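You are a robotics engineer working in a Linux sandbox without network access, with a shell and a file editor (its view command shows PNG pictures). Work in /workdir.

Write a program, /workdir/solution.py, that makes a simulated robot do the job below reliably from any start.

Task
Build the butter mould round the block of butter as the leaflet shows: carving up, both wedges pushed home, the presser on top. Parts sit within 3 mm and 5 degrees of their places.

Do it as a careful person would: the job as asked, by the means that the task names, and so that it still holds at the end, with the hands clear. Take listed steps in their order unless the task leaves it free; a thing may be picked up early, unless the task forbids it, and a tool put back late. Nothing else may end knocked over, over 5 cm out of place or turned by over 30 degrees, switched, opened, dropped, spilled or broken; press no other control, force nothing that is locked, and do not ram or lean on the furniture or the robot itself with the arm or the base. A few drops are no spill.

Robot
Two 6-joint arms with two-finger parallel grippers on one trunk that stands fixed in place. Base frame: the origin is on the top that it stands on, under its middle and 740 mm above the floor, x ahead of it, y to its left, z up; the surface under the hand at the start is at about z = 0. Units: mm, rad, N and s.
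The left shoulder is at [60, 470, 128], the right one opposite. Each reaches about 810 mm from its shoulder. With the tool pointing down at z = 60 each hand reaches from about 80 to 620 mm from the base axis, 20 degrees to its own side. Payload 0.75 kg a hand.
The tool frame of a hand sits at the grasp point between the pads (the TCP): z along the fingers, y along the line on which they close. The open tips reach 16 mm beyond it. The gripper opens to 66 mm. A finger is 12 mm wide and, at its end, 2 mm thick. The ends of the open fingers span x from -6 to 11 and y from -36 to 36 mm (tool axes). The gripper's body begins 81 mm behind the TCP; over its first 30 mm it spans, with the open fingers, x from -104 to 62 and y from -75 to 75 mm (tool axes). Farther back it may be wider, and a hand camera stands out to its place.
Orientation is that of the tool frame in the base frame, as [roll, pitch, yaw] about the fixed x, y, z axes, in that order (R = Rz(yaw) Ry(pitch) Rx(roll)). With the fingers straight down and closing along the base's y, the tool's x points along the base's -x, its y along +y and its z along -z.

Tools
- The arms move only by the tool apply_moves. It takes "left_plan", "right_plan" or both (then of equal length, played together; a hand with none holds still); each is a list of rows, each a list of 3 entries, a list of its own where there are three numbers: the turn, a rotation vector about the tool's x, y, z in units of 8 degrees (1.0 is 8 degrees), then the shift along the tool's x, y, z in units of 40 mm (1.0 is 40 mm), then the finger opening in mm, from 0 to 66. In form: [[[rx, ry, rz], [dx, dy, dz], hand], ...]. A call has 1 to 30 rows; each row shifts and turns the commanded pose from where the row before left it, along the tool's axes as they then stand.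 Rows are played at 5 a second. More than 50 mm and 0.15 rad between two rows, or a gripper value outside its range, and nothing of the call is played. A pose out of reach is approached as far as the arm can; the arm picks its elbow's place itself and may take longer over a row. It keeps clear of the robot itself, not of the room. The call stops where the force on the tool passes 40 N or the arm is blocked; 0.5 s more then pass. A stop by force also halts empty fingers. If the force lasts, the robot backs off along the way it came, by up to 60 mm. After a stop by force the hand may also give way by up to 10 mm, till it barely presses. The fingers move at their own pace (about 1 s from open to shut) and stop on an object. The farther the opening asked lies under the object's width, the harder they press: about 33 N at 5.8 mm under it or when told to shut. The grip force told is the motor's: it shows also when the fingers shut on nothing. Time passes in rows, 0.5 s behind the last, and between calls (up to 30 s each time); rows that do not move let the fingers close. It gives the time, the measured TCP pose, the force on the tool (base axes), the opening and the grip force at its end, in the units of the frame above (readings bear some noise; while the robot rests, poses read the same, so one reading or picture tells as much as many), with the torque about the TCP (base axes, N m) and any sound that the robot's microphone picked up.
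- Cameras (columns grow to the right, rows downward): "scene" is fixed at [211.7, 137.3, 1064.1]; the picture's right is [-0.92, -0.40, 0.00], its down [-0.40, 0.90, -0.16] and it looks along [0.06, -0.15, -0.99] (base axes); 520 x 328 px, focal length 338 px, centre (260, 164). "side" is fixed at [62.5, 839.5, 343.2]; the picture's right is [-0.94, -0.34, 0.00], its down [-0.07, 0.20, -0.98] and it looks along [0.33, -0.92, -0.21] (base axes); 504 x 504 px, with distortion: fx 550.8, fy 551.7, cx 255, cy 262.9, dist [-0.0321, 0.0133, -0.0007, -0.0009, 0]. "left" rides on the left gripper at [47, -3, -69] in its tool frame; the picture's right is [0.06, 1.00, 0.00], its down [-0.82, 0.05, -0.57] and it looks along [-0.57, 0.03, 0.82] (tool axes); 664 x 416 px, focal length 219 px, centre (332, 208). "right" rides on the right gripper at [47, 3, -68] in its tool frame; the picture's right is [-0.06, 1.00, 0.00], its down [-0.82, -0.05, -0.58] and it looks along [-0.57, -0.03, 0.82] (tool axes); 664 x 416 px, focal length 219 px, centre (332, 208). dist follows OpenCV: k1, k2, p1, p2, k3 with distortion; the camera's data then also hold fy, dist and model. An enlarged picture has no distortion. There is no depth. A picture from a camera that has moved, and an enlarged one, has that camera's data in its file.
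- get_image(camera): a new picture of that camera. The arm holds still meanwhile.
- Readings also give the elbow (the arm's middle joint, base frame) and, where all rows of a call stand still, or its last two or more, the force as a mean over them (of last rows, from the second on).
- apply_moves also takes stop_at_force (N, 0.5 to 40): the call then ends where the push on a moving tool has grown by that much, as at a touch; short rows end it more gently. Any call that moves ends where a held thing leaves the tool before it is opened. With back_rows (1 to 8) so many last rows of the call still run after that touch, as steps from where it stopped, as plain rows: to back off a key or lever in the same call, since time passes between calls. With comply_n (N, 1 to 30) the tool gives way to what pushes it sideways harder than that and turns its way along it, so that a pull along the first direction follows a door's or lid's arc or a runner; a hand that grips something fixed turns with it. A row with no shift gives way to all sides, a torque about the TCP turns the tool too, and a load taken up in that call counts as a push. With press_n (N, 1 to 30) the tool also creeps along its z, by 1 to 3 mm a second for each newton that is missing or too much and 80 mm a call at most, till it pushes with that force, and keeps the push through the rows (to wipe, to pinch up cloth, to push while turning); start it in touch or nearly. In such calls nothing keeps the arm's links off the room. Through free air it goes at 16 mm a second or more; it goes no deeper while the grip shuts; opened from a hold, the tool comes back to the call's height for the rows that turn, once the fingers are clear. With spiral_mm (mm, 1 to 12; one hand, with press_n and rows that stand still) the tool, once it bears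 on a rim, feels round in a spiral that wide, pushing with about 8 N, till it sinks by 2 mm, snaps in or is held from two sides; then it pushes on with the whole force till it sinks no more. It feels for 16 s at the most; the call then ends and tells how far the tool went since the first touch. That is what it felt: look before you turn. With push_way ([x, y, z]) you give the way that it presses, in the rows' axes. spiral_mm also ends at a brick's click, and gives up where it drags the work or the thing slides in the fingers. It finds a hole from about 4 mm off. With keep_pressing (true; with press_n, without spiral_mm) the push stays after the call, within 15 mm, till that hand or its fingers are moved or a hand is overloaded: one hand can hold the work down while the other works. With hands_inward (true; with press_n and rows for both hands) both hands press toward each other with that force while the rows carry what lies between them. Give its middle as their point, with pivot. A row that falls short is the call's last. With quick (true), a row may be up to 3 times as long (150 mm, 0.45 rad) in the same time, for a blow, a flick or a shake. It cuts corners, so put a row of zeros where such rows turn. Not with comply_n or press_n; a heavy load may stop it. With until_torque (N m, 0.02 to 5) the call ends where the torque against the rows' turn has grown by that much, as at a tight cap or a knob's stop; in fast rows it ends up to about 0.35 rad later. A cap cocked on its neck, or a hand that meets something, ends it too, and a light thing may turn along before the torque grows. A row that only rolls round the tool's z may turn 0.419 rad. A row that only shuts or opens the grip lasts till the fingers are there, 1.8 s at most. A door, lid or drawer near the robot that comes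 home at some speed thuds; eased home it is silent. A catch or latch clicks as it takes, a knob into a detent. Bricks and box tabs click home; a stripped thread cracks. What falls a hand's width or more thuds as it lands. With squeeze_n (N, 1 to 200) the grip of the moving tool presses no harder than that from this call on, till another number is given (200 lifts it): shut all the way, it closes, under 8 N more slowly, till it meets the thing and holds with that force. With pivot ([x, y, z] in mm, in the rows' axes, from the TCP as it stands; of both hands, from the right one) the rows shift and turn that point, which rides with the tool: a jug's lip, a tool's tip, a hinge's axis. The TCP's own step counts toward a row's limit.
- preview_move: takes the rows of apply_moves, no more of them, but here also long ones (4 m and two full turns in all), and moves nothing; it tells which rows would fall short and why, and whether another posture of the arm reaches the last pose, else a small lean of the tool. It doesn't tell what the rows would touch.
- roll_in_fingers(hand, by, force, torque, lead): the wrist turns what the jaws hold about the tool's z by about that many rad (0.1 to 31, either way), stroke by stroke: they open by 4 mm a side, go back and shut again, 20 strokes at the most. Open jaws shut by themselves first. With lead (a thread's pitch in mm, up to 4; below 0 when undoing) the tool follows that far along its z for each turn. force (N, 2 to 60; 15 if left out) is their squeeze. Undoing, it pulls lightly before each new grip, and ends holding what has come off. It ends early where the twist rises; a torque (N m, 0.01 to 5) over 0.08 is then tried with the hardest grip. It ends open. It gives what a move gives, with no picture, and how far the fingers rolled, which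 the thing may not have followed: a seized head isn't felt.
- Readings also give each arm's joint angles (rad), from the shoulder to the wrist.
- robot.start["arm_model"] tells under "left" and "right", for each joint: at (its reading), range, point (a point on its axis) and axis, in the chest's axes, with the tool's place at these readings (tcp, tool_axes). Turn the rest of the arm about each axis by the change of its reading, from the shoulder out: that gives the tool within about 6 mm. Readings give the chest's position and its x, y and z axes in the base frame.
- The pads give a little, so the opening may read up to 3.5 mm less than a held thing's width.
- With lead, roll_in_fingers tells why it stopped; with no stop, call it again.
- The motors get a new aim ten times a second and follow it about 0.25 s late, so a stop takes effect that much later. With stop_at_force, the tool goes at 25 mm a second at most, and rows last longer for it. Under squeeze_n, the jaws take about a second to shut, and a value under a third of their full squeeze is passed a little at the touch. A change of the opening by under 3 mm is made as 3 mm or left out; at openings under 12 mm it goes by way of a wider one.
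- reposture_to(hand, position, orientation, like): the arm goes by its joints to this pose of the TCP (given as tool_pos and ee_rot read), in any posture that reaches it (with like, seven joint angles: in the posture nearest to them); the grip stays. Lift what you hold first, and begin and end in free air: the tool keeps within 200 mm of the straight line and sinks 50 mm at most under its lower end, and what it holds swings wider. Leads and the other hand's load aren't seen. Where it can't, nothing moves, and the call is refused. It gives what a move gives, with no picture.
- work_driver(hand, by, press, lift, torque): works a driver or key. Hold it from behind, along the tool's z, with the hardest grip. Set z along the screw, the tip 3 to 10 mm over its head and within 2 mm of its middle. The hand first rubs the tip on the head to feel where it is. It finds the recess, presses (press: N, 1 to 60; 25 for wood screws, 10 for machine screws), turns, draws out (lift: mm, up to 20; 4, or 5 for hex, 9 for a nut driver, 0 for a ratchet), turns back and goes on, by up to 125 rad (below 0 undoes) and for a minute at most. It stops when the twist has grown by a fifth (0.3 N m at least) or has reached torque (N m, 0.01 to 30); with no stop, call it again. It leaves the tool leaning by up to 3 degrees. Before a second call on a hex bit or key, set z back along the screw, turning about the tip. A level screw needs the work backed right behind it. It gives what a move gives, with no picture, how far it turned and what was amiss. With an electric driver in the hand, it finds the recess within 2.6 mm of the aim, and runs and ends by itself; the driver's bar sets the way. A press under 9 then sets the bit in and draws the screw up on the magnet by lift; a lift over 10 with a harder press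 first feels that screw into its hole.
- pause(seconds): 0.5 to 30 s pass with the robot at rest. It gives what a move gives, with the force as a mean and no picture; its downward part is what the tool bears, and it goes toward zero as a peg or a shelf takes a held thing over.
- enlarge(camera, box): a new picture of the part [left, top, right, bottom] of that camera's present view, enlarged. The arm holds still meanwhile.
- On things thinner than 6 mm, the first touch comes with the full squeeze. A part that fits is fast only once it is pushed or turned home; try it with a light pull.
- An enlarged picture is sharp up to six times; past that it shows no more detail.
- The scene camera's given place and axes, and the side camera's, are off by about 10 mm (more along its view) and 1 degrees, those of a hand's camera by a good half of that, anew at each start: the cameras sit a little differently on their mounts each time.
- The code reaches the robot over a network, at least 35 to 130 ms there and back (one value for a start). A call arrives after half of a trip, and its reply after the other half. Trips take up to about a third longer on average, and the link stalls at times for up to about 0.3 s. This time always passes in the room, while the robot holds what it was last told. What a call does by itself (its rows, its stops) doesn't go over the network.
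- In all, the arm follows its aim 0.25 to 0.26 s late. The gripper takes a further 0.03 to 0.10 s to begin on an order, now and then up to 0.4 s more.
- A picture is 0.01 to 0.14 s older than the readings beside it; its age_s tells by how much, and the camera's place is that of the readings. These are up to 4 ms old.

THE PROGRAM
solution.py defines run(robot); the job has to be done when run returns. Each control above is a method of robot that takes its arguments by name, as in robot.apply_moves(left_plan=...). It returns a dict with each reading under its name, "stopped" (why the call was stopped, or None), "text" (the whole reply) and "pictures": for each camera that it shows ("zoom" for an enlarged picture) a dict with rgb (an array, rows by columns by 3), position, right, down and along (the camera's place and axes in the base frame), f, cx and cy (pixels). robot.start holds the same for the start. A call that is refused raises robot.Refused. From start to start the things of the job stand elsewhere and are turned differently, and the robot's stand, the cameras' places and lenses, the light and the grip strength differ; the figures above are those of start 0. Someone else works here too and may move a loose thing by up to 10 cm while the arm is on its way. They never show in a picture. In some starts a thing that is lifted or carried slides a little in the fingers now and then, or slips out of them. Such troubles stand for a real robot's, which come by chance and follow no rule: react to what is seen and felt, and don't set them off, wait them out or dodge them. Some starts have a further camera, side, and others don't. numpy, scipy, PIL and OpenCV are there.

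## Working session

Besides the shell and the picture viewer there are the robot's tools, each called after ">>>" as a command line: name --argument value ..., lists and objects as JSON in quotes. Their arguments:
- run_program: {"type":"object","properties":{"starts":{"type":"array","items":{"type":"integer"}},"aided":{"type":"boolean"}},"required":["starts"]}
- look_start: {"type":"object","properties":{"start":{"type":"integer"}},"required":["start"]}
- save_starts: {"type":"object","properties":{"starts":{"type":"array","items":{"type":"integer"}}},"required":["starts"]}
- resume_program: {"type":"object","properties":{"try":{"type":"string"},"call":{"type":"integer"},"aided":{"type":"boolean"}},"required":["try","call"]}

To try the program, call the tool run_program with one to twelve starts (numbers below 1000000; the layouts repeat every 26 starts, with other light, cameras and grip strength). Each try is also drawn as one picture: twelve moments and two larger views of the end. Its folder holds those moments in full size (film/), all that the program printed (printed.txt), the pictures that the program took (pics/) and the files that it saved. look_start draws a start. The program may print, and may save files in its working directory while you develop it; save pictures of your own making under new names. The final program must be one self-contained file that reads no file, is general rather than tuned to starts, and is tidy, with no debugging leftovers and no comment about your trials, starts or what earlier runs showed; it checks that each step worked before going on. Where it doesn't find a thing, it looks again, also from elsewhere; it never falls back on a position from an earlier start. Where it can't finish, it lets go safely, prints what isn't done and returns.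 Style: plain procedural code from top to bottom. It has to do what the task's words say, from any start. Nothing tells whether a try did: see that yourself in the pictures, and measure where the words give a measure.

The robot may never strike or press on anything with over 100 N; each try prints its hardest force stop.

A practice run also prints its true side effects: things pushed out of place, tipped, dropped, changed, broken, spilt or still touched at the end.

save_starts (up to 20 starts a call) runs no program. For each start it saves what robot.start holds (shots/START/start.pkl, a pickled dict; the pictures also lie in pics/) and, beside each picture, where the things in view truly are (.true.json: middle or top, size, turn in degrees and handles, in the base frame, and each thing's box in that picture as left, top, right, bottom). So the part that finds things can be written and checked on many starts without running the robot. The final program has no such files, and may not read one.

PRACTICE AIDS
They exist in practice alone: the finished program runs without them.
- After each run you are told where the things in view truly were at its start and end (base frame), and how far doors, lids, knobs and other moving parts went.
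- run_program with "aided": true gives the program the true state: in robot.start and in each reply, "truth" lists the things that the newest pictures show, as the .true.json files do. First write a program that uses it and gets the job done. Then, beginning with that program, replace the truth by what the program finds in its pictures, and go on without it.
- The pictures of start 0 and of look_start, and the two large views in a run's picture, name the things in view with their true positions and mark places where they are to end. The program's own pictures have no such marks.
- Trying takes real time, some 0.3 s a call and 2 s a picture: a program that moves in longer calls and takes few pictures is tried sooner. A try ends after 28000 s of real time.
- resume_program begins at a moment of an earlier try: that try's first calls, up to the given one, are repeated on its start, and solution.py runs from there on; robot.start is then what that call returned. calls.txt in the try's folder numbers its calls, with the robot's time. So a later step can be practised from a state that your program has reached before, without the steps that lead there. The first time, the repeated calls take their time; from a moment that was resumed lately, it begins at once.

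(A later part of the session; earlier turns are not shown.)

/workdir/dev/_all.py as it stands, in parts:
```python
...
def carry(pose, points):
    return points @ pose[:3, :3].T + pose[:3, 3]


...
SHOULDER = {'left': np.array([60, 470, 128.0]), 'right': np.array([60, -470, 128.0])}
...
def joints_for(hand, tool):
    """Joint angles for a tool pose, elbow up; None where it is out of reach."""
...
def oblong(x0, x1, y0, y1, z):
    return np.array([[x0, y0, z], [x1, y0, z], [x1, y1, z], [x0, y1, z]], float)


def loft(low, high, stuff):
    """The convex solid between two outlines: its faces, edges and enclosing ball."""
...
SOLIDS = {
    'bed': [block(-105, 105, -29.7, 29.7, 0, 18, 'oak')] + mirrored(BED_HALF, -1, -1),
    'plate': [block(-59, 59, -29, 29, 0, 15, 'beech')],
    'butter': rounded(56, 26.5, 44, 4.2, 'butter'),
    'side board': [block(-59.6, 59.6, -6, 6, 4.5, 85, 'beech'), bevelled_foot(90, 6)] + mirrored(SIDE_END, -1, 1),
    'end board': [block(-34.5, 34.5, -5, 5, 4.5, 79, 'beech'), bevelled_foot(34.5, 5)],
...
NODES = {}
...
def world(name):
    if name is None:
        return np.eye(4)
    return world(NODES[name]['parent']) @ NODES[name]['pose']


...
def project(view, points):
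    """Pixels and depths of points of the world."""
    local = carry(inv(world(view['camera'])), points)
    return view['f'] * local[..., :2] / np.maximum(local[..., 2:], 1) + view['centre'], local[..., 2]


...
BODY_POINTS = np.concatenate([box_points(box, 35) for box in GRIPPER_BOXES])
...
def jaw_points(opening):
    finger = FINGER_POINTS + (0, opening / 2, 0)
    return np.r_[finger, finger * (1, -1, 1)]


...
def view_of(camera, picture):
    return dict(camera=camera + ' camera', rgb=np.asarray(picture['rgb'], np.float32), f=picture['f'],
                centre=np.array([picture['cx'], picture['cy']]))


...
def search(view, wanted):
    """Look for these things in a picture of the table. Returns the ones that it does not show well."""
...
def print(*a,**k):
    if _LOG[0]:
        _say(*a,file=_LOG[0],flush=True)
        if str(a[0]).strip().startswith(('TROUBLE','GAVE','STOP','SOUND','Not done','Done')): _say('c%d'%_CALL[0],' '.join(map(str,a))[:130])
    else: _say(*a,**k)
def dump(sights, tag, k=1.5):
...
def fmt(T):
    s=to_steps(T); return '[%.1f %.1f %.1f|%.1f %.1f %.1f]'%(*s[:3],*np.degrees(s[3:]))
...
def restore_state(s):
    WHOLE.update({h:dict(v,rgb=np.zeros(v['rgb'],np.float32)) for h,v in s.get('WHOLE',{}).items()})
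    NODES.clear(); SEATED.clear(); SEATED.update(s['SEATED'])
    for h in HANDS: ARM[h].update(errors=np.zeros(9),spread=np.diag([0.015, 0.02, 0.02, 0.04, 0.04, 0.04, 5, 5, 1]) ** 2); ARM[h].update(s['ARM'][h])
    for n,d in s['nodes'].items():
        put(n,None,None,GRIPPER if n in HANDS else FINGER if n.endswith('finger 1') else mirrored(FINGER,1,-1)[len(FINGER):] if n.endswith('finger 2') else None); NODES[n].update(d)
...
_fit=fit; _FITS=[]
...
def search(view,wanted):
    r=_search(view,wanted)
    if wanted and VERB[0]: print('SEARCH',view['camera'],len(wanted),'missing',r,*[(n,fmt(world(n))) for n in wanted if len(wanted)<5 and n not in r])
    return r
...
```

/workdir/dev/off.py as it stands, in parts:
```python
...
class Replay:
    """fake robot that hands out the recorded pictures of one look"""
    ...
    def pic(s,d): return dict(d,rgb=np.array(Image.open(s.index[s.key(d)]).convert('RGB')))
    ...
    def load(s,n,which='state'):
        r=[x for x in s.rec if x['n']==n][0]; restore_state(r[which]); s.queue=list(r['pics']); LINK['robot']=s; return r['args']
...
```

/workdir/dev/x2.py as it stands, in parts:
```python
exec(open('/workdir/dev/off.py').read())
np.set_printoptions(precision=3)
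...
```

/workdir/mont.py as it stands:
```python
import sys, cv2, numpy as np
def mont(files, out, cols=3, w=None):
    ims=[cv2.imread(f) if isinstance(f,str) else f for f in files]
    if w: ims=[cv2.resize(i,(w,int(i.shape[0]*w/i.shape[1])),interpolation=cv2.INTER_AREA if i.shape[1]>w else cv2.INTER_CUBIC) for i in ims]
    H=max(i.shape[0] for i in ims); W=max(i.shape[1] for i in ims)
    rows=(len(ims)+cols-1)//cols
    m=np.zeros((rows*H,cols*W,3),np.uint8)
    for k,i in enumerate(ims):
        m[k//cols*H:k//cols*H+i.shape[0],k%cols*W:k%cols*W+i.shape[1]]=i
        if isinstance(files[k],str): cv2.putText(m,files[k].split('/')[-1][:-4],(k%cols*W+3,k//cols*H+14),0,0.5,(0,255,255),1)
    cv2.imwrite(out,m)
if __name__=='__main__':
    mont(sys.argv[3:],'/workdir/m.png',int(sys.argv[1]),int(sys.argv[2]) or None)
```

```bash
cd /workdir && cat > dev/x3.py <<'E'
exec(open('/workdir/dev/off.py').read())
import re,collections
out=pickle.load(open('/workdir/runs/022_start53/prev.pkl','rb'))
print(collections.Counter(re.sub(r'[-\d.]+','#',re.search(r'\(row \d+: ([^;]*)',t).group(1)) if '(row' in t else t[:60] for _,t in out))
D=[]
for seq,t in out:
    m=re.search(r'\(row (\d+): ([^;]*); short by ([\d.]+)',t)
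    if not m: continue
    k=int(m.group(1))
    if k<3 or 'body' not in m.group(2): continue
    T=seq[k-1]; q=joints_for('left',T); 
    rel=carry(T,BODY_POINTS)-SHOULDER['left']*(1,1,0); jaw=carry(T,jaw_points(66))-SHOULDER['left']*(1,1,0)
    D.append((T,q,float(m.group(3))))
    rb=np.hypot(rel[:,0],rel[:,1]); rj=np.hypot(jaw[:,0],jaw[:,1])
    i=rb.argmin(); j=rj.argmin()
    if len(D)<60: print(k,m.group(3),'z%.0f r%.0f'%(T[2,3],np.hypot(T[0,3]-60,T[1,3]-470)),'q',np.round(q,2).tolist(),'body r%.0f z%.0f'%(rb[i],rel[i,2]),BODY_POINTS[i],'jaw r%.0f z%.0f'%(rj[j],jaw[j,2]))
pickle.dump(D,open('/workdir/dev/selfcol.pkl','wb')); print(len(D))
E
python3 dev/x3.py
```

```text
Counter({"the arm would meet the robot's body": 216, 'every row is in reach': 43})
23 9.0 z90 r143 q [1.2, -0.43, 2.67, -0.59, 1.39, -0.73] body r63 z167 [ 25. -75. -81.] jaw r74 z134
20 9.0 z60 r164 q [0.97, -0.68, 2.8, -0.47, 0.91, -1.73] body r62 z151 [ -30.  -75. -112.] jaw r87 z114
22 6.0 z60 r150 q [0.6, -0.23, 2.51, -0.25, 1.27, -0.44] body r116 z144 [ 25. -75. -81.] jaw r110 z124
19 8.0 z25 r171 q [0.56, -0.3, 2.64, 0.18, 0.88, -2.18] body r95 z110 [-30. -75. -81.] jaw r106 z86
21 8.0 z40 r157 q [1.3, -0.26, 2.6, -0.34, 1.09, -0.65] body r95 z124 [ 25. -75. -81.] jaw r99 z104
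21 7.0 z40 r157 q [0.09, -0.77, 2.89, -0.2, 0.69, 0.52] body r45 z245 [  30.   32. -230.] jaw r106 z97
24 9.0 z40 r136 q [-0.43, -0.62, 2.78, -0.01, 0.92, 0.17] body r64 z144 [  64.   14. -108.] jaw r106 z96
23 3.0 z25 r143 q [0.87, -0.04, 2.51, 0.24, 1.2, 0.28] body r124 z123 [ 64.  14. -76.] jaw r109 z16
23 7.0 z90 r143 q [0.15, -0.66, 2.61, 0.02, 1.18, 1.74] body r65 z171 [-30.  75. -81.] jaw r77 z148
18 5.0 z40 r178 q [0.93, -0.25, 2.67, -0.63, 1.03, 2.33] body r97 z110 [ -2.5  75.  -81. ] jaw r110 z99
19 7.0 z25 r171 q [0.27, -0.2, 2.66, -0.54, 0.98, 2.39] body r95 z111 [-30.  75. -81.] jaw r107 z98
22 8.0 z90 r150 q [-0.9, -0.32, 2.56, 0.5, 1.41, -2.49] body r81 z172 [-30. -75. -81.] jaw r89 z152
23 8.0 z90 r143 q [-0.27, -0.64, 2.6, -0.04, 1.2, 2.03] body r64 z172 [-30.  75. -81.] jaw r75 z149
18 8.0 z40 r178 q [-0.58, -0.37, 2.72, 0.58, 0.92, -2.04] body r86 z130 [  25.  -75. -112.] jaw r101 z92
20 6.0 z25 r164 q [1.14, -0.33, 2.66, -0.13, 0.88, 2.26] body r90 z109 [-30.  75. -81.] jaw r100 z86
20 10.0 z40 r164 q [0.45, -0.58, 2.79, -0.32, 0.79, -1.99] body r73 z249 [ -45.  -32. -230.] jaw r94 z100
22 7.0 z90 r150 q [1.41, -0.53, 2.62, -0.44, 1.28, 2.15] body r73 z204 [ -30.   75. -112.] jaw r85 z142
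20 5.0 z40 r164 q [0.24, -0.19, 2.6, -0.47, 1.13, 2.5] body r95 z125 [-30.  75. -81.] jaw r103 z104
20 5.0 z25 r164 q [0.83, -0.2, 2.59, -0.24, 1.0, -0.56] body r112 z110 [ 25. -75. -81.] jaw r112 z88
24 9.0 z60 r136 q [0.76, -0.3, 2.55, 0.14, 1.26, -2.84] body r71 z198 [-108.  -26. -105.] jaw r110 z89
18 7.0 z40 r178 q [0.73, -0.42, 2.68, -0.28, 0.85, -1.64] body r88 z143 [ -30.  -75. -112.] jaw r104 z91
19 8.0 z25 r171 q [0.68, -0.41, 2.72, -0.13, 0.76, 0.99] body r95 z134 [  25.   75. -112.] jaw r105 z80
23 9.0 z90 r143 q [-0.62, -0.28, 2.44, 0.19, 1.44, 0.34] body r119 z187 [ 64.  14. -76.] jaw r111 z80
29 9.0 z130 r101 q [1.61, -0.48, 2.58, -0.43, 1.72, -0.53] body r47 z205 [ 25. -75. -81.] jaw r44 z190
18 8.0 z60 r178 q [0.13, -0.27, 2.65, 0.68, 1.17, -2.38] body r95 z124 [ -2.5 -75.  -81. ] jaw r107 z88
27 5.0 z130 r115 q [1.84, -0.81, 2.66, -0.52, 1.6, 2.13] body r24 z224 [  -2.5   75.  -112. ] jaw r36 z174
24 3.0 z90 r136 q [0.7, -0.46, 2.52, -0.08, 1.34, -0.27] body r92 z180 [ 64. -14. -76.] jaw r114 z153
19 4.0 z40 r171 q [0.02, -0.36, 2.67, 0.44, 0.96, 1.07] body r93 z115 [ -2.5  75.  -81. ] jaw r105 z105
24 6.0 z60 r136 q [0.49, -0.82, 2.81, 0.1, 0.96, -0.43] body r51 z152 [  64.  -14. -108.] jaw r93 z111
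18 5.0 z25 r178 q [0.76, -0.36, 2.72, 0.42, 0.79, -1.76] body r88 z125 [  25.  -75. -112.] jaw r103 z84
24 8.0 z40 r136 q [0.51, 0.08, 2.4, 0.14, 1.41, 0.12] body r136 z139 [ 64.  14. -76.] jaw r110 z34
20 10.0 z25 r164 q [-0.35, -0.34, 2.67, 0.19, 0.87, 1.05] body r88 z109 [ 25.  75. -81.] jaw r99 z86
22 5.0 z90 r150 q [-0.44, -0.62, 2.59, 0.0, 1.17, 0.99] body r77 z171 [ 25.  75. -81.] jaw r83 z148
18 9.0 z25 r178 q [0.58, -0.12, 2.62, 0.6, 1.03, -2.49] body r103 z109 [-30. -75. -81.] jaw r115 z88
19 5.0 z40 r171 q [0.71, -0.35, 2.65, -0.39, 0.97, 2.09] body r96 z156 [ -30.   75. -112.] jaw r107 z95
22 5.0 z90 r150 q [0.69, -0.38, 2.64, -0.61, 1.39, -0.71] body r70 z167 [ 25. -75. -81.] jaw r82 z133
21 3.0 z60 r157 q [0.95, -0.17, 2.49, -0.34, 1.3, -0.48] body r116 z142 [ 25. -75. -81.] jaw r112 z124
22 3.0 z90 r150 q [1.07, -0.57, 2.57, -0.17, 1.21, 2.06] body r73 z175 [-30.  75. -81.] jaw r85 z152
19 10.0 z25 r171 q [-0.59, -0.34, 2.67, 0.04, 0.83, 0.95] body r98 z107 [ 25.  75. -81.] jaw r105 z84
23 4.0 z60 r143 q [0.97, -0.02, 2.39, -0.18, 1.45, -0.2] body r137 z159 [ 64. -14. -76.] jaw r113 z53
19 5.0 z25 r171 q [1.18, -0.35, 2.7, -0.31, 0.83, 1.82] body r92 z98 [ 25.  75. -81.] jaw r104 z76
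27 7.0 z25 r115 q [0.36, 0.09, 2.47, -0.01, 1.34, -0.01] body r121 z124 [ 64. -14. -76.] jaw r102 z19
19 9.0 z25 r171 q [0.86, -0.37, 2.69, -0.13, 0.8, 1.48] body r90 z134 [  25.   75. -112.] jaw r102 z80
23 9.0 z40 r143 q [0.72, -0.28, 2.59, 0.15, 1.12, -2.78] body r74 z173 [-108.  -26. -105.] jaw r110 z104
20 9.0 z40 r164 q [0.36, -0.56, 2.77, -0.24, 0.8, 1.04] body r84 z144 [  25.   75. -112.] jaw r97 z102
24 7.0 z90 r136 q [-0.22, -0.62, 2.6, 0.05, 1.24, -2.55] body r60 z204 [-108.  -26. -105.] jaw r87 z150
24 9.0 z40 r136 q [0.46, -0.17, 2.54, -0.17, 1.22, -0.26] body r109 z137 [ 64. -14. -76.] jaw r107 z29
21 8.0 z40 r157 q [-0.03, -0.4, 2.66, 0.17, 0.97, 0.93] body r84 z124 [ 25.  75. -81.] jaw r92 z102
23 5.0 z130 r143 q [1.49, -0.96, 2.77, -0.73, 1.53, 1.88] body r25 z195 [  25.   75. -112.] jaw r57 z164
17 5.0 z40 r185 q [1.35, -0.66, 2.92, -0.71, 0.59, 1.31] body r44 z221 [  30.   32. -230.] jaw r116 z87
22 7.0 z90 r150 q [-0.49, -0.63, 2.6, -0.02, 1.17, -1.77] body r71 z201 [ -30.  -75. -112.] jaw r83 z148
23 8.0 z90 r143 q [0.23, -0.58, 2.7, 0.56, 1.32, -2.18] body r56 z185 [  -2.5  -75.  -112. ] jaw r68 z134
23 4.0 z90 r143 q [0.67, -0.44, 2.57, 0.39, 1.35, -2.39] body r73 z176 [-30. -75. -81.] jaw r82 z154
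15 9.0 z40 r199 q [-0.45, -0.33, 2.84, 1.03, 0.88, 0.87] body r78 z104 [ -30.   75. -112.] jaw r109 z76
22 4.0 z40 r150 q [-0.58, -0.1, 2.51, 0.28, 1.24, 0.37] body r123 z122 [ 25.  75. -81.] jaw r113 z59
19 9.0 z25 r171 q [1.46, -0.56, 2.88, -0.5, 0.63, 1.23] body r63 z227 [  30.   32. -230.] jaw r102 z80
23 9.0 z90 r143 q [1.35, -0.72, 2.69, -0.41, 1.21, -1.38] body r49 z182 [ -30.  -75. -112.] jaw r65 z145
16 10.0 z40 r192 q [0.81, -0.46, 2.94, -1.13, 0.81, 2.18] body r69 z206 [   5.   32. -230.] jaw r105 z74
22 4.0 z90 r150 q [0.26, -0.57, 2.57, 0.18, 1.22, -2.08] body r74 z175 [-30. -75. -81.] jaw r85 z152
214
```

```bash
cd /workdir && cat > dev/x4.py <<'E'
exec(open('/workdir/dev/off.py').read())
D=pickle.load(open('/workdir/dev/selfcol.pkl','rb'))
def room(T,shape,pts):
    P=carry(T,pts)-SHOULDER['left']*(1,1,0); r=np.hypot(P[:,0],P[:,1])
    return min(np.where((r>R)|(P[:,2]>H),np.hypot(np.maximum(r-R,0),np.maximum(P[:,2]-H,0)),np.maximum(r-R,P[:,2]-H)).min() for R,H in shape)
from scipy.optimize import minimize
def rooms(shape): return np.array([min(room(T,shape,jaw_points(66)),room(T,shape,BODY_POINTS)) for T,q,s in D])
def f(x):
    r=rooms([(x[0],x[1]),(x[2],x[3])]); return np.mean(np.abs(r-x[4]))
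best=min((minimize(f,x0,method='Nelder-Mead',options=dict(maxfev=300)) for x0 in ([85,70,60,150,20],[100,100,60,150,10])),key=lambda r:r.fun)
print(best.x,best.fun); x=best.x; r=rooms([(x[0],x[1]),(x[2],x[3])]); print(np.percentile(r,[0,10,50,90,97,100]))
for i in np.argsort(-r)[:8]: print(r[i],np.round(D[i][1],2).tolist(),D[i][0][:3,3])
E
python3 dev/x4.py
```

```text
[116.4  87.4  58.8 156.1  -7.5] 3.0691363532621163
[-19.4 -12.6  -7.5  -2.9  -1.5   3.5]
3.5359606580433365 [1.49, -0.96, 2.77, -0.73, 1.53, 1.88] [196.8 428.5 130. ]
1.064677986397669 [-0.49, -1.13, 2.74, 0.56, 1.59, -1.67] [148.5 396.5 130. ]
0.36859456715745864 [0.77, -0.19, 2.63, 0.51, 0.97, 0.78] [118.  301.7  25. ]
-0.2059759796709102 [-0.06, -0.49, 2.73, -0.26, 0.78, 1.08] [231.9 516.2  40. ]
-0.8824395500261062 [-1.11, -0.31, 2.61, 0.52, 1.15, 0.83] [205.5 559.9  60. ]
-1.1900776059304974 [0.84, -0.59, 2.77, -0.01, 0.93, 0.12] [151. 369.  40.]
-1.4253151361381384 [0.72, -0.39, 2.65, -0.12, 0.91, -1.33] [200.1 372.   40. ]
-1.5456180772588795 [0.58, -0.12, 2.62, 0.6, 1.03, -2.49] [132.1 307.3  25. ]
```

```bash
cd /workdir && cat > dev/x2.py <<'E'
exec(open('/workdir/dev/off.py').read())
R=Replay('020_start80')
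for n in (15,16,18,25):
    R.load(n,'after'); print(n,fmt(world('left')),fmt(world('butter')),fmt(world('side board 1')))
E
python3 dev/x2.py; cat runs/020_start80/printed.txt | cut -c1-300; ls runs/020_start80/film; ls runs/020_start80/pics | tail -20; cat runs/020_start80/pics/$(ls runs/020_start80/pics | grep true | tail -1) | head -c 1500
```

```text
15 [254.4 397.6 54.9|66.4 -158.3 4.2] [250.8 393.7 2.4|1.0 1.0 -134.4] [381.9 235.6 8.0|-0.0 0.0 -92.5]
16 [259.5 404.5 99.1|74.1 -154.1 6.8] [247.8 395.7 0.8|-0.4 1.4 -129.2] [381.9 235.6 8.0|-0.0 0.0 -92.5]
18 [251.9 400.4 57.2|73.2 -154.8 5.2] [247.8 395.5 2.5|0.7 0.7 -129.5] [381.9 235.6 8.0|-0.0 0.0 -92.5]
25 [382.6 267.0 96.7|113.5 -119.1 20.0] [321.0 -47.7 32.9|0.0 0.1 -88.0] [381.4 235.2 8.0|-0.1 0.1 -92.9]
c36 TROUBLE the plate is not where it was
c129   STOP 129 stopped in row 7 (left hand): the held thing left the tool; the commanded pose is now the measured one | t: 165.9 left_
c129 TROUBLE the left hand met something
c190   STOP 190 stopped in row 9 (left hand): the held thing left the tool; the commanded pose is now the measured one | t: 249.1 left_
c195 TROUBLE the side board and the mould do not look as expected
c295 GAVE UP cannot find the side board
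real 390 s, cpu 78 s seated 2 looks 27
00_0s.png
01_23s.png
02_51s.png
03_76s.png
04_96s.png
05_119s.png
06_146s.png
07_181s.png
08_217s.png
09_271s.png
10_318s.png
11_381s.png
318_left.json
318_left.png
319_zoom.json
319_zoom.png
320_zoom.json
320_zoom.png
321_zoom.json
321_zoom.png
322_zoom.json
322_zoom.png
325_right.json
325_right.png
326_zoom.json
326_zoom.png
327_zoom.json
327_zoom.png
328_zoom.json
328_zoom.png
329_zoom.json
329_zoom.pngcat: runs/020_start80/pics/: Is a directory
```

View /workdir/runs/020_start80/film.png

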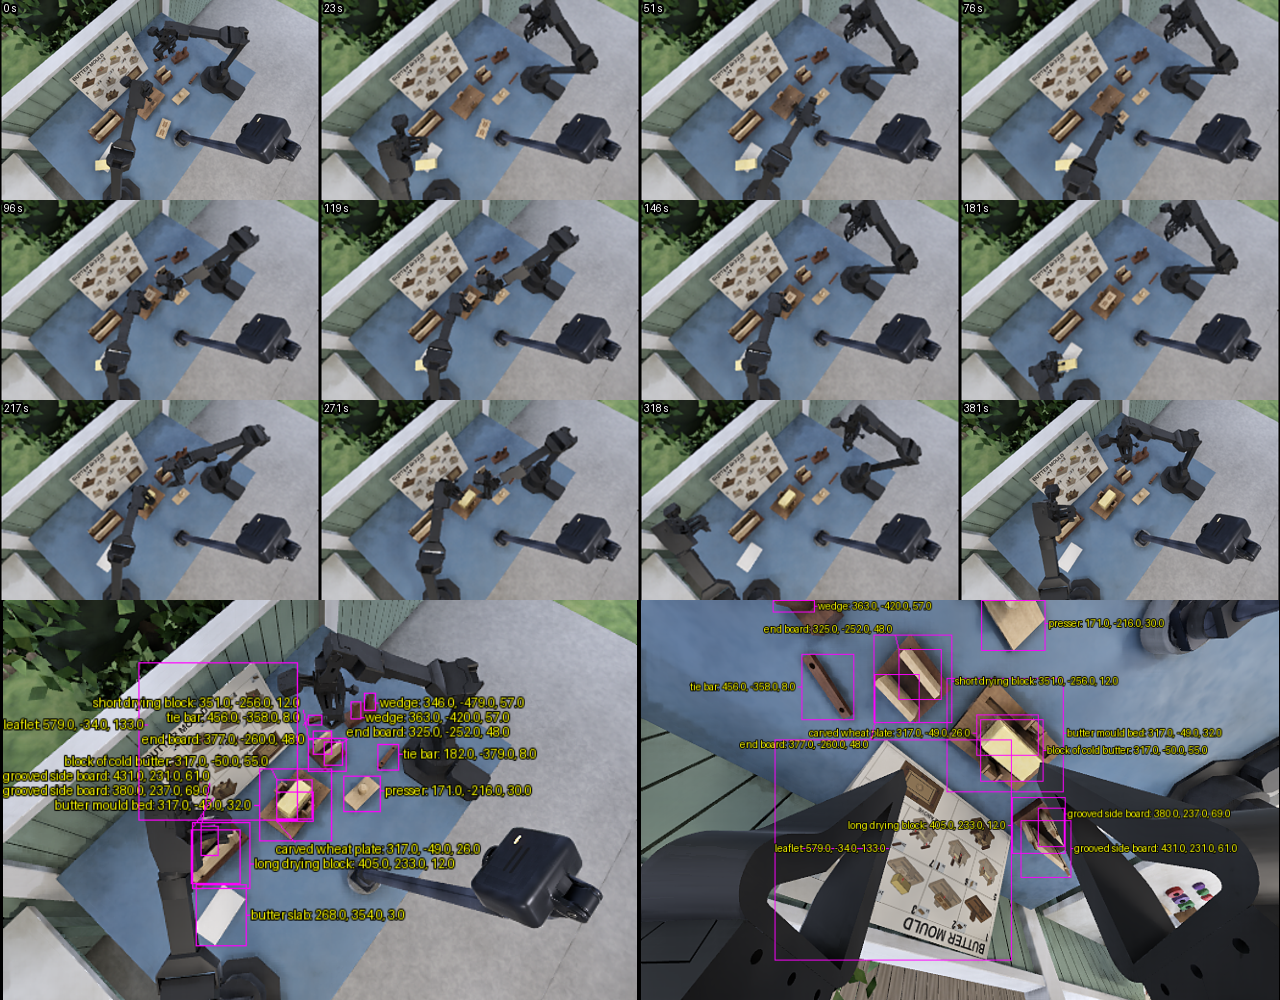

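```bash
cd /workdir && sed -n 84,125p runs/020_start135/log.txt | cut -c1-250; python3 mont.py 1 1500 runs/020_start135/d060.jpg runs/020_start135/d061.jpg runs/020_start135/d063.jpg
```

```text
      misfit 0.2 0.8 [0.2 0.1 0.4|0.3 -0.7 0.1]
  look052 c369  0.95 v0.93,0.98 go 3.6-1
      misfit 0.8 0.1 [-0.8 0.0 0.1|0.1 0.0 0.0]
PLAN c369 wedge 1 right 1.4 at[ 0.  0. 87.] z[ 0.5 -0.  -0.9] x[0.9 0.  0.5] 1s
  look053 c374  0.64 v0.84 / 0.64 v0.84 / 0.54 v0.81 r[-1.4 0.8 1.5|-0.2 0.3 -0.1] go
  look054 c377  0.55 v0.80 / 0.55 v0.80 / 0.55 v0.80 go 0.7-6 1.0-1
  look055 c379  0.81 v0.88 go 0.7-1
  look056 c389  0.85 v0.90,0.96 r[-0.7 0.5 0.0|0.1 0.1 -0.1] l[-0.5 -0.5 -0.3|-0.0 0.2 0.2] g[0.0 -0.0 0.8|0.8 1.7 0.1] go 0.3-1 2.9-2
  look057 c393  0.81 v0.90,0.94 go 1.5+1 0.5-1
      misfit 0.8 0.3 [0.3 -0.6 0.4|-0.1 -0.1 0.5]
  look058 c403  0.80 v0.92,0.92 go 0.8-0 0.5+0 0.7+0 0.7-1 1.7+1 1.6+1 1.9-0 0.7-1
      misfit 1.1 0.6 [-1.0 0.4 -0.4|0.3 0.8 0.3]
  look059 c415  0.68 v0.91,0.93 go 1.2+1 2.4+3 2.4+2 0.6+0 1.2+1 1.5+3 2.0+1 0.6-1 0.6+1 0.9+4
      misfit 2.4 1.0 [-2.3 0.3 -0.5|-0.1 2.2 0.3]
  look060 c420  0.70 v0.92,0.91 go 4.9+19 1.8+4
  look061 c425  0.39 v0.92,0.88 / 0.41 v0.92,0.89 / 0.41 v0.92,0.89 go 0.9-1
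      misfit 1.2 4.1 [0.1 1.4 3.5|1.2 2.2 -0.2]
TROUBLE the wedge does not sit right
PLAN c439 wedge 1 left 0.6 at[ 0.  0. 87.] z[-0.  0. -1.] x[-0. -1.  0.] 1s
  look062 c443  0.42 v0.83 / 0.28 v0.80 / 0.53 v0.84 l[-0.5 -0.0 -0.7|0.2 0.2 0.0] go
  look063 c447  0.53 v0.83 / 0.53 v0.83 / 0.53 v0.83 go 2.2+4 1.3-2 0.3-0
  look064 c450  0.83 v0.91 go 1.8+1 1.2+0
  look065 c461  0.77 v0.92,0.87 l[-0.1 0.2 1.0|0.2 0.1 0.0] r[-1.0 0.6 -1.4|-0.3 -0.1 -0.0] g[0.3 0.0 0.4|0.2 0.8 0.3] go 2.0-0 1.2-1 1.7-2
  look066 c466  0.82 v0.93,0.91 go 1.9+0 3.2-1 1.1-0
      misfit 0.6 1.2 [-0.4 0.3 1.2|-0.0 0.1 -0.2]
  look067 c476  0.78 v0.93,0.91 go 2.1+3 0.4+2 2.2+2 1.5+2 0.3+1 0.4+0 0.5+1 0.2+1
      misfit 0.2 0.2 [0.2 0.1 -0.2|-0.1 -0.2 -0.0]
  look068 c485  0.80 v0.96,0.89 go 0.6+1 0.7+1 1.0+2 0.8+1 0.3+2 0.9+1 1.0+2
      misfit 0.7 0.4 [-0.6 -0.1 -0.3|0.2 -0.2 0.4]
  look069 c490  0.83 v0.96,0.88 go 3.0+18 0.9+4
  look070 c495  0.67 v0.94,0.88 go 2.2+0
      misfit 1.7 2.0 [-1.1 1.1 1.8|1.1 0.6 0.2]
PLAN c495 wedge 2 right 1.4 at[ 0.  0. 87.] z[-0.5  0.  -0.9] x[-0.9  0.   0.5] 1s
  look071 c501  0.70 v0.84 r[-1.6 -1.5 3.9|0.1 -0.1 0.0] go
  look072 c504  0.60 v0.77 / 0.67 v0.79 go 3.3+1 0.5-1
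  look073 c506  0.71 v0.80 go 1.2+0
  look074 c516  0.81 v0.90,0.93 r[-0.5 0.5 -0.4|-0.0 0.0 -0.1] l[0.2 -0.0 0.2|-0.0 0.2 0.1] g[-1.5 -0.0 2.0|0.3 -0.5 0.2] go 1.5+1 1.3-1 4.0-2
  look075 c524  0.84 v0.92,0.93 go 3.2-1 2.9-1 1.5+2 1.6+3 1.7-4 0.6-4
      misfit 0.3 3.8 [0.2 0.2 -3.7|0.6 -0.2 0.8]
  look076 c527  0.85 v0.92,0.94 go 1.2-0
      misfit 0.9 0.2 [0.4 -0.6 0.1|0.6 -0.1 0.9]
    WIGGLE [3.8 5.6 0.8]
```

View /workdir/m.png

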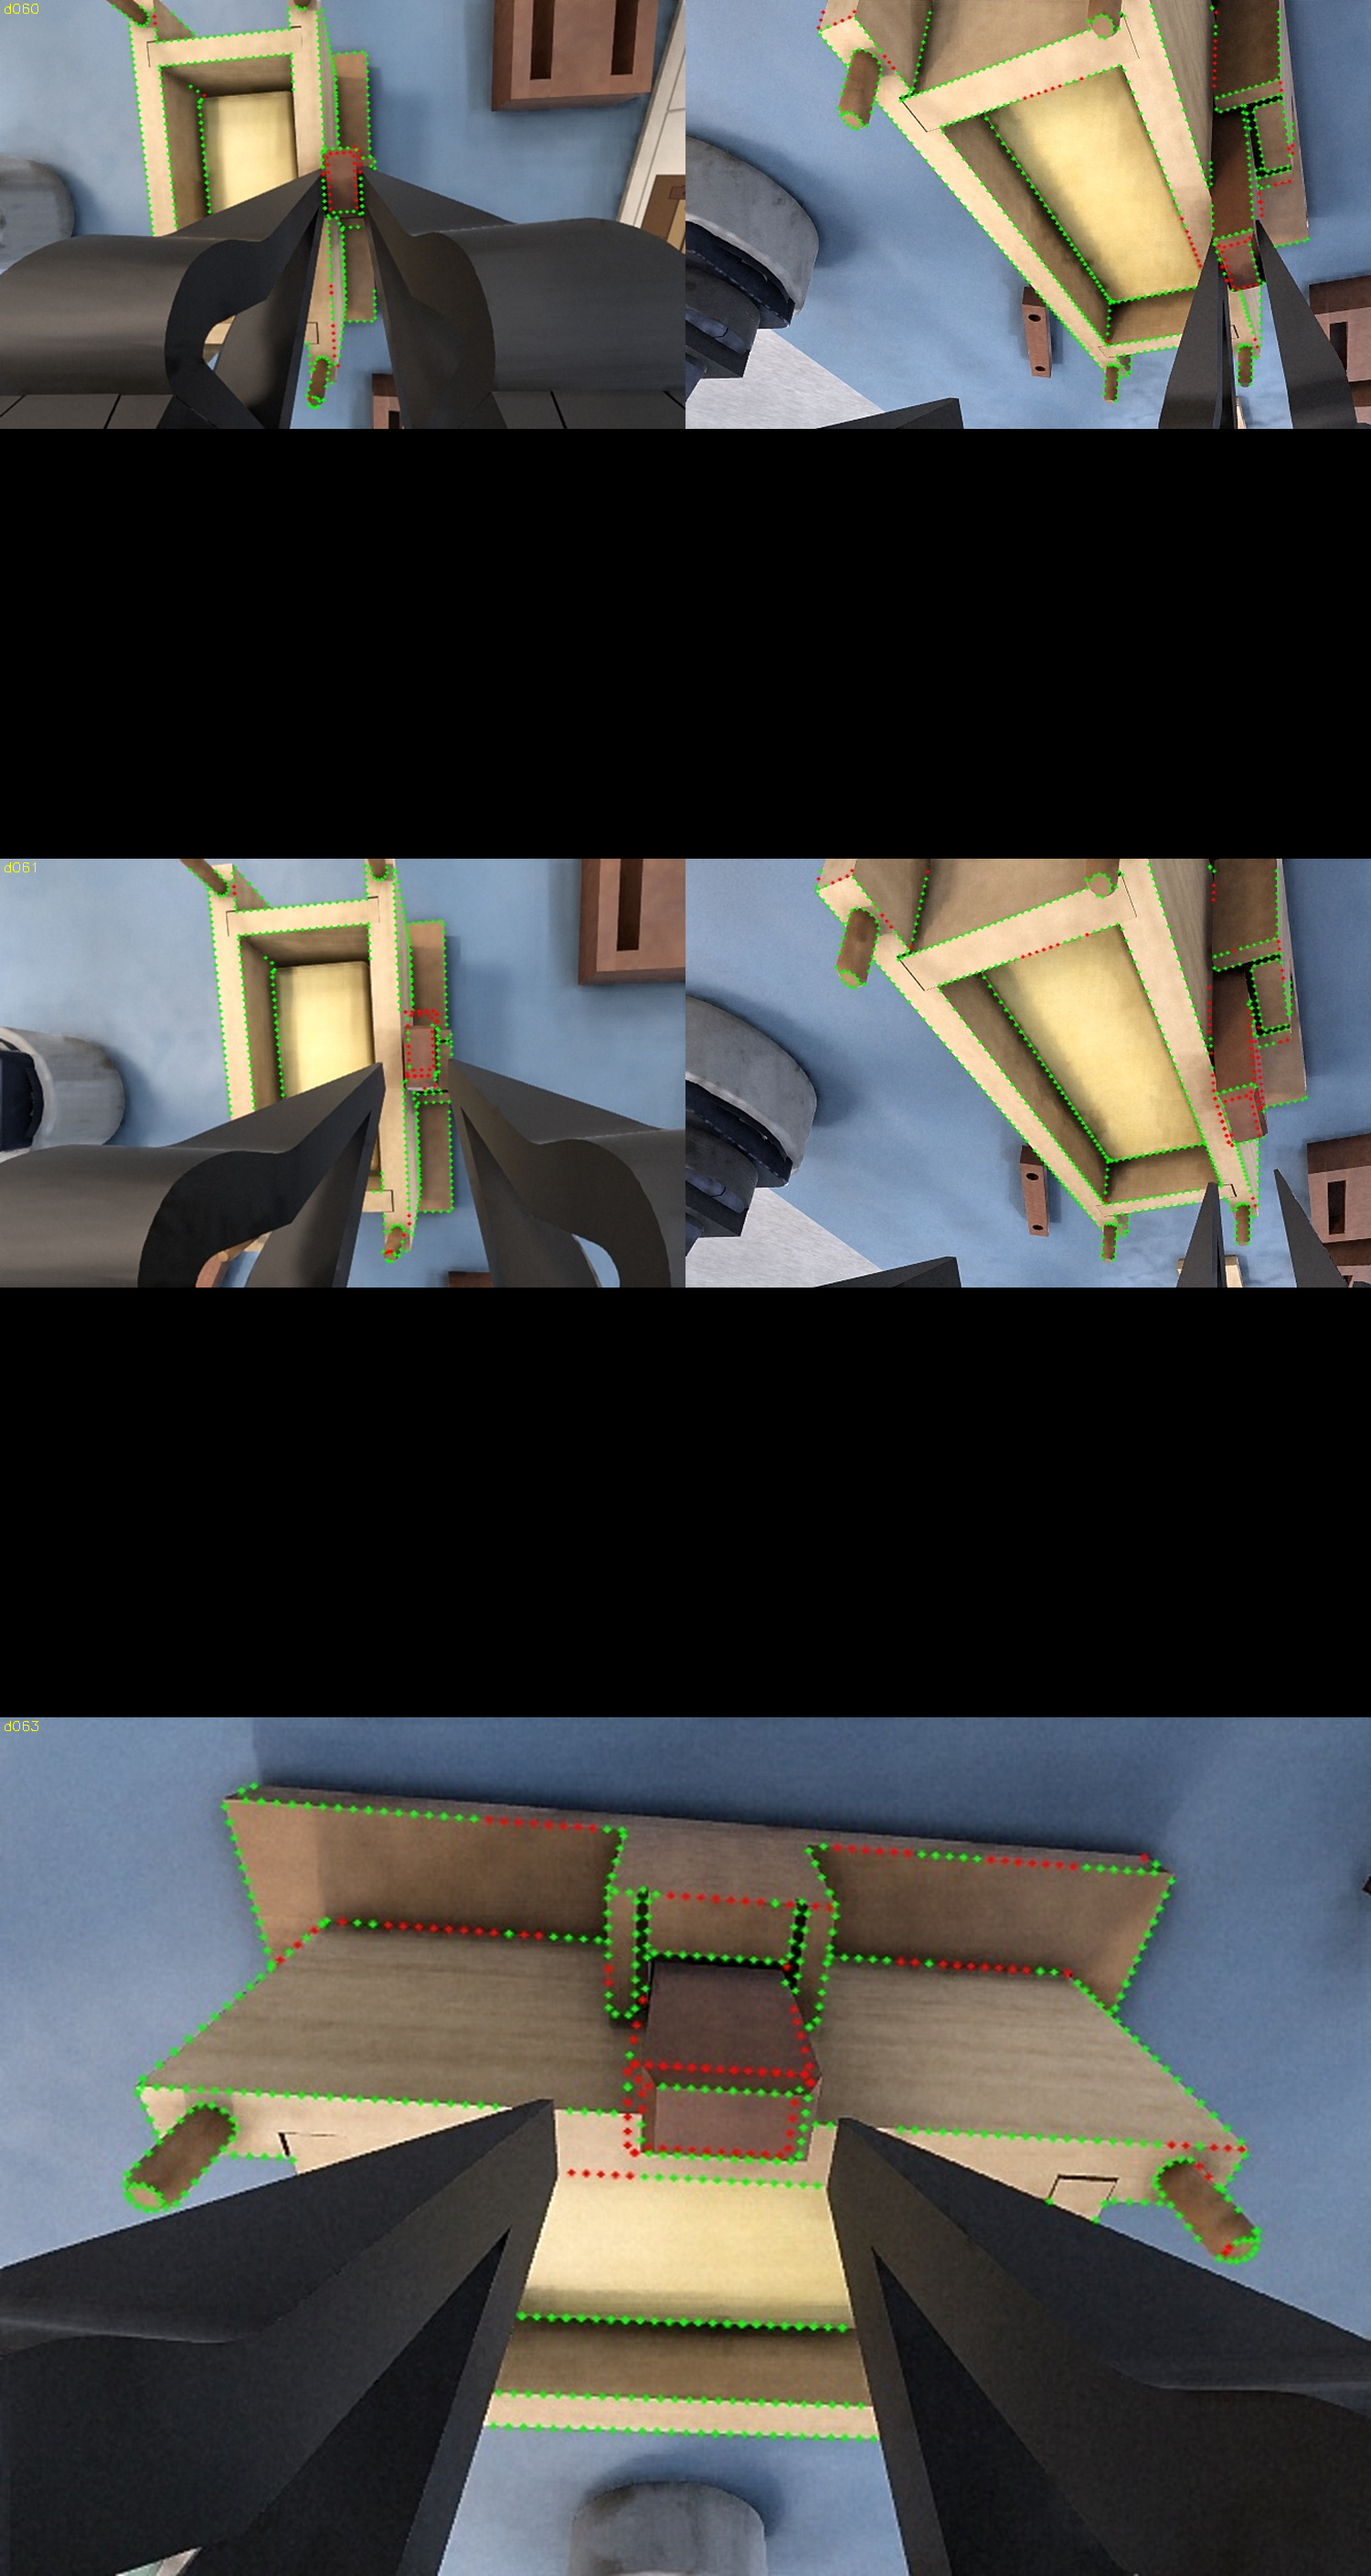

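```bash
cd /workdir && cat > dev/w4.py <<'E'
exec(open('/workdir/dev/off.py').read())
VERB[0]=0
cases=[]
for run in ('020_start135','020_start26','020_start107','020_start162'):
    R=Replay(run)
    rs=[r for r in R.rec if r['args'][1].startswith('wedge')]
    for r in rs[1::4]: cases.append((R,r,[view_of(h,R.pic(p)) for h,p in zip(r['args'][0],r['pics'])]))
print(len(cases))
def wedge(cx,cy,cz,H,hx=12,hy=6.5):
    o=[oblong(-x,x,-y,y,z) for x,y,z in ((10,3,0),(hx,3.23,4),(hx,hy,60),(hx,hy,H-cz),(hx-cx,hy-cy,H))]
    return [loft(a,b,'walnut') for a,b in zip(o,o[1:])]
def score(p):
    SOLIDS['wedge']=wedge(*p); out=[]
    for R,r,views in cases:
        restore_state(r['after']); name=r['args'][1]; best=0; T=NODES[name]['pose']
        s=_fit([(v,[name]) for v in views],{name:(2,2,2,.03,.03,.03)},(4,2.5,1.5,1))[name]
        out.append(s)
    return np.array(out)
for p in [(2,2,2,97),(1.5,1.5,1.5,97),(1.5,1.5,2,97),(1.5,1.5,3,97),(1,1,1,97),(1.5,1.5,1.5,98),(1.5,1.5,2,98),(1.5,1.5,3,98),(2,2,2,98),(2,2,3,98)]:
    s=score(p); print(p,'%.3f'%s.mean(),' '.join('%.0f'%(100*x) for x in s))
E
python3 dev/w4.py
```

```text
22
(2, 2, 2, 97) 0.763 55 80 56 82 63 81 74 62 79 73 86 82 78 83 81 79 79 80 80 86 78 79
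(1.5, 1.5, 1.5, 97) 0.739 66 83 47 75 65 83 82 58 85 69 81 81 84 80 67 73 78 71 72 78 73 75
(1.5, 1.5, 2, 97) 0.760 71 84 47 89 65 83 82 59 85 63 80 71 84 79 79 79 78 87 75 83 74 75
(1.5, 1.5, 3, 97) 0.746 60 85 39 86 78 87 80 34 81 44 86 81 78 82 79 89 76 86 76 80 81 73
(1, 1, 1, 97) 0.721 55 79 50 76 62 79 74 58 83 70 77 78 71 82 70 75 75 73 75 80 73 73
(1.5, 1.5, 1.5, 98) 0.722 64 83 37 74 57 83 81 58 83 68 77 80 74 81 67 73 78 71 72 77 75 74
(1.5, 1.5, 2, 98) 0.756 70 84 48 86 67 83 82 58 85 69 81 71 73 81 79 78 78 87 76 83 70 74
(1.5, 1.5, 3, 98) 0.743 60 84 39 84 72 83 79 35 82 60 80 84 79 81 79 87 76 86 73 78 81 71
(2, 2, 2, 98) 0.753 55 81 54 80 63 79 74 59 83 73 80 82 75 81 80 77 80 81 77 88 79 78
(2, 2, 3, 98) 0.746 38 82 50 86 76 77 68 44 83 61 83 85 80 82 77 88 75 83 76 84 87 76
```

```bash
cd /workdir && cat > dev/w5.py <<'E'
exec(open('/workdir/dev/off.py').read())
R=Replay('020_start135'); ims=[]
for n in (53,54,55,63,64,72):
    r=[x for x in R.rec if x['n']==n][0]; restore_state(r['after']); v=view_of(r['args'][0][0],R.pic(r['pics'][0])); name=r['args'][1]
    c=project(v,carry(world(name),np.array([[0,0,88.]])))[0][0].astype(int)
    im=np.pad(v['rgb'],((80,80),(80,80),(0,0)))[c[1]:c[1]+160,c[0]:c[0]+160]
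    ims.append(cv2.resize(np.clip(im[...,::-1]*1.8,0,255).astype(np.uint8),None,fx=2.2,fy=2.2,interpolation=cv2.INTER_CUBIC))
cv2.imwrite('m.png',np.vstack([np.hstack(ims[:3]),np.hstack(ims[3:])]))
E
python3 dev/w5.py
```

```text
(no output)
```

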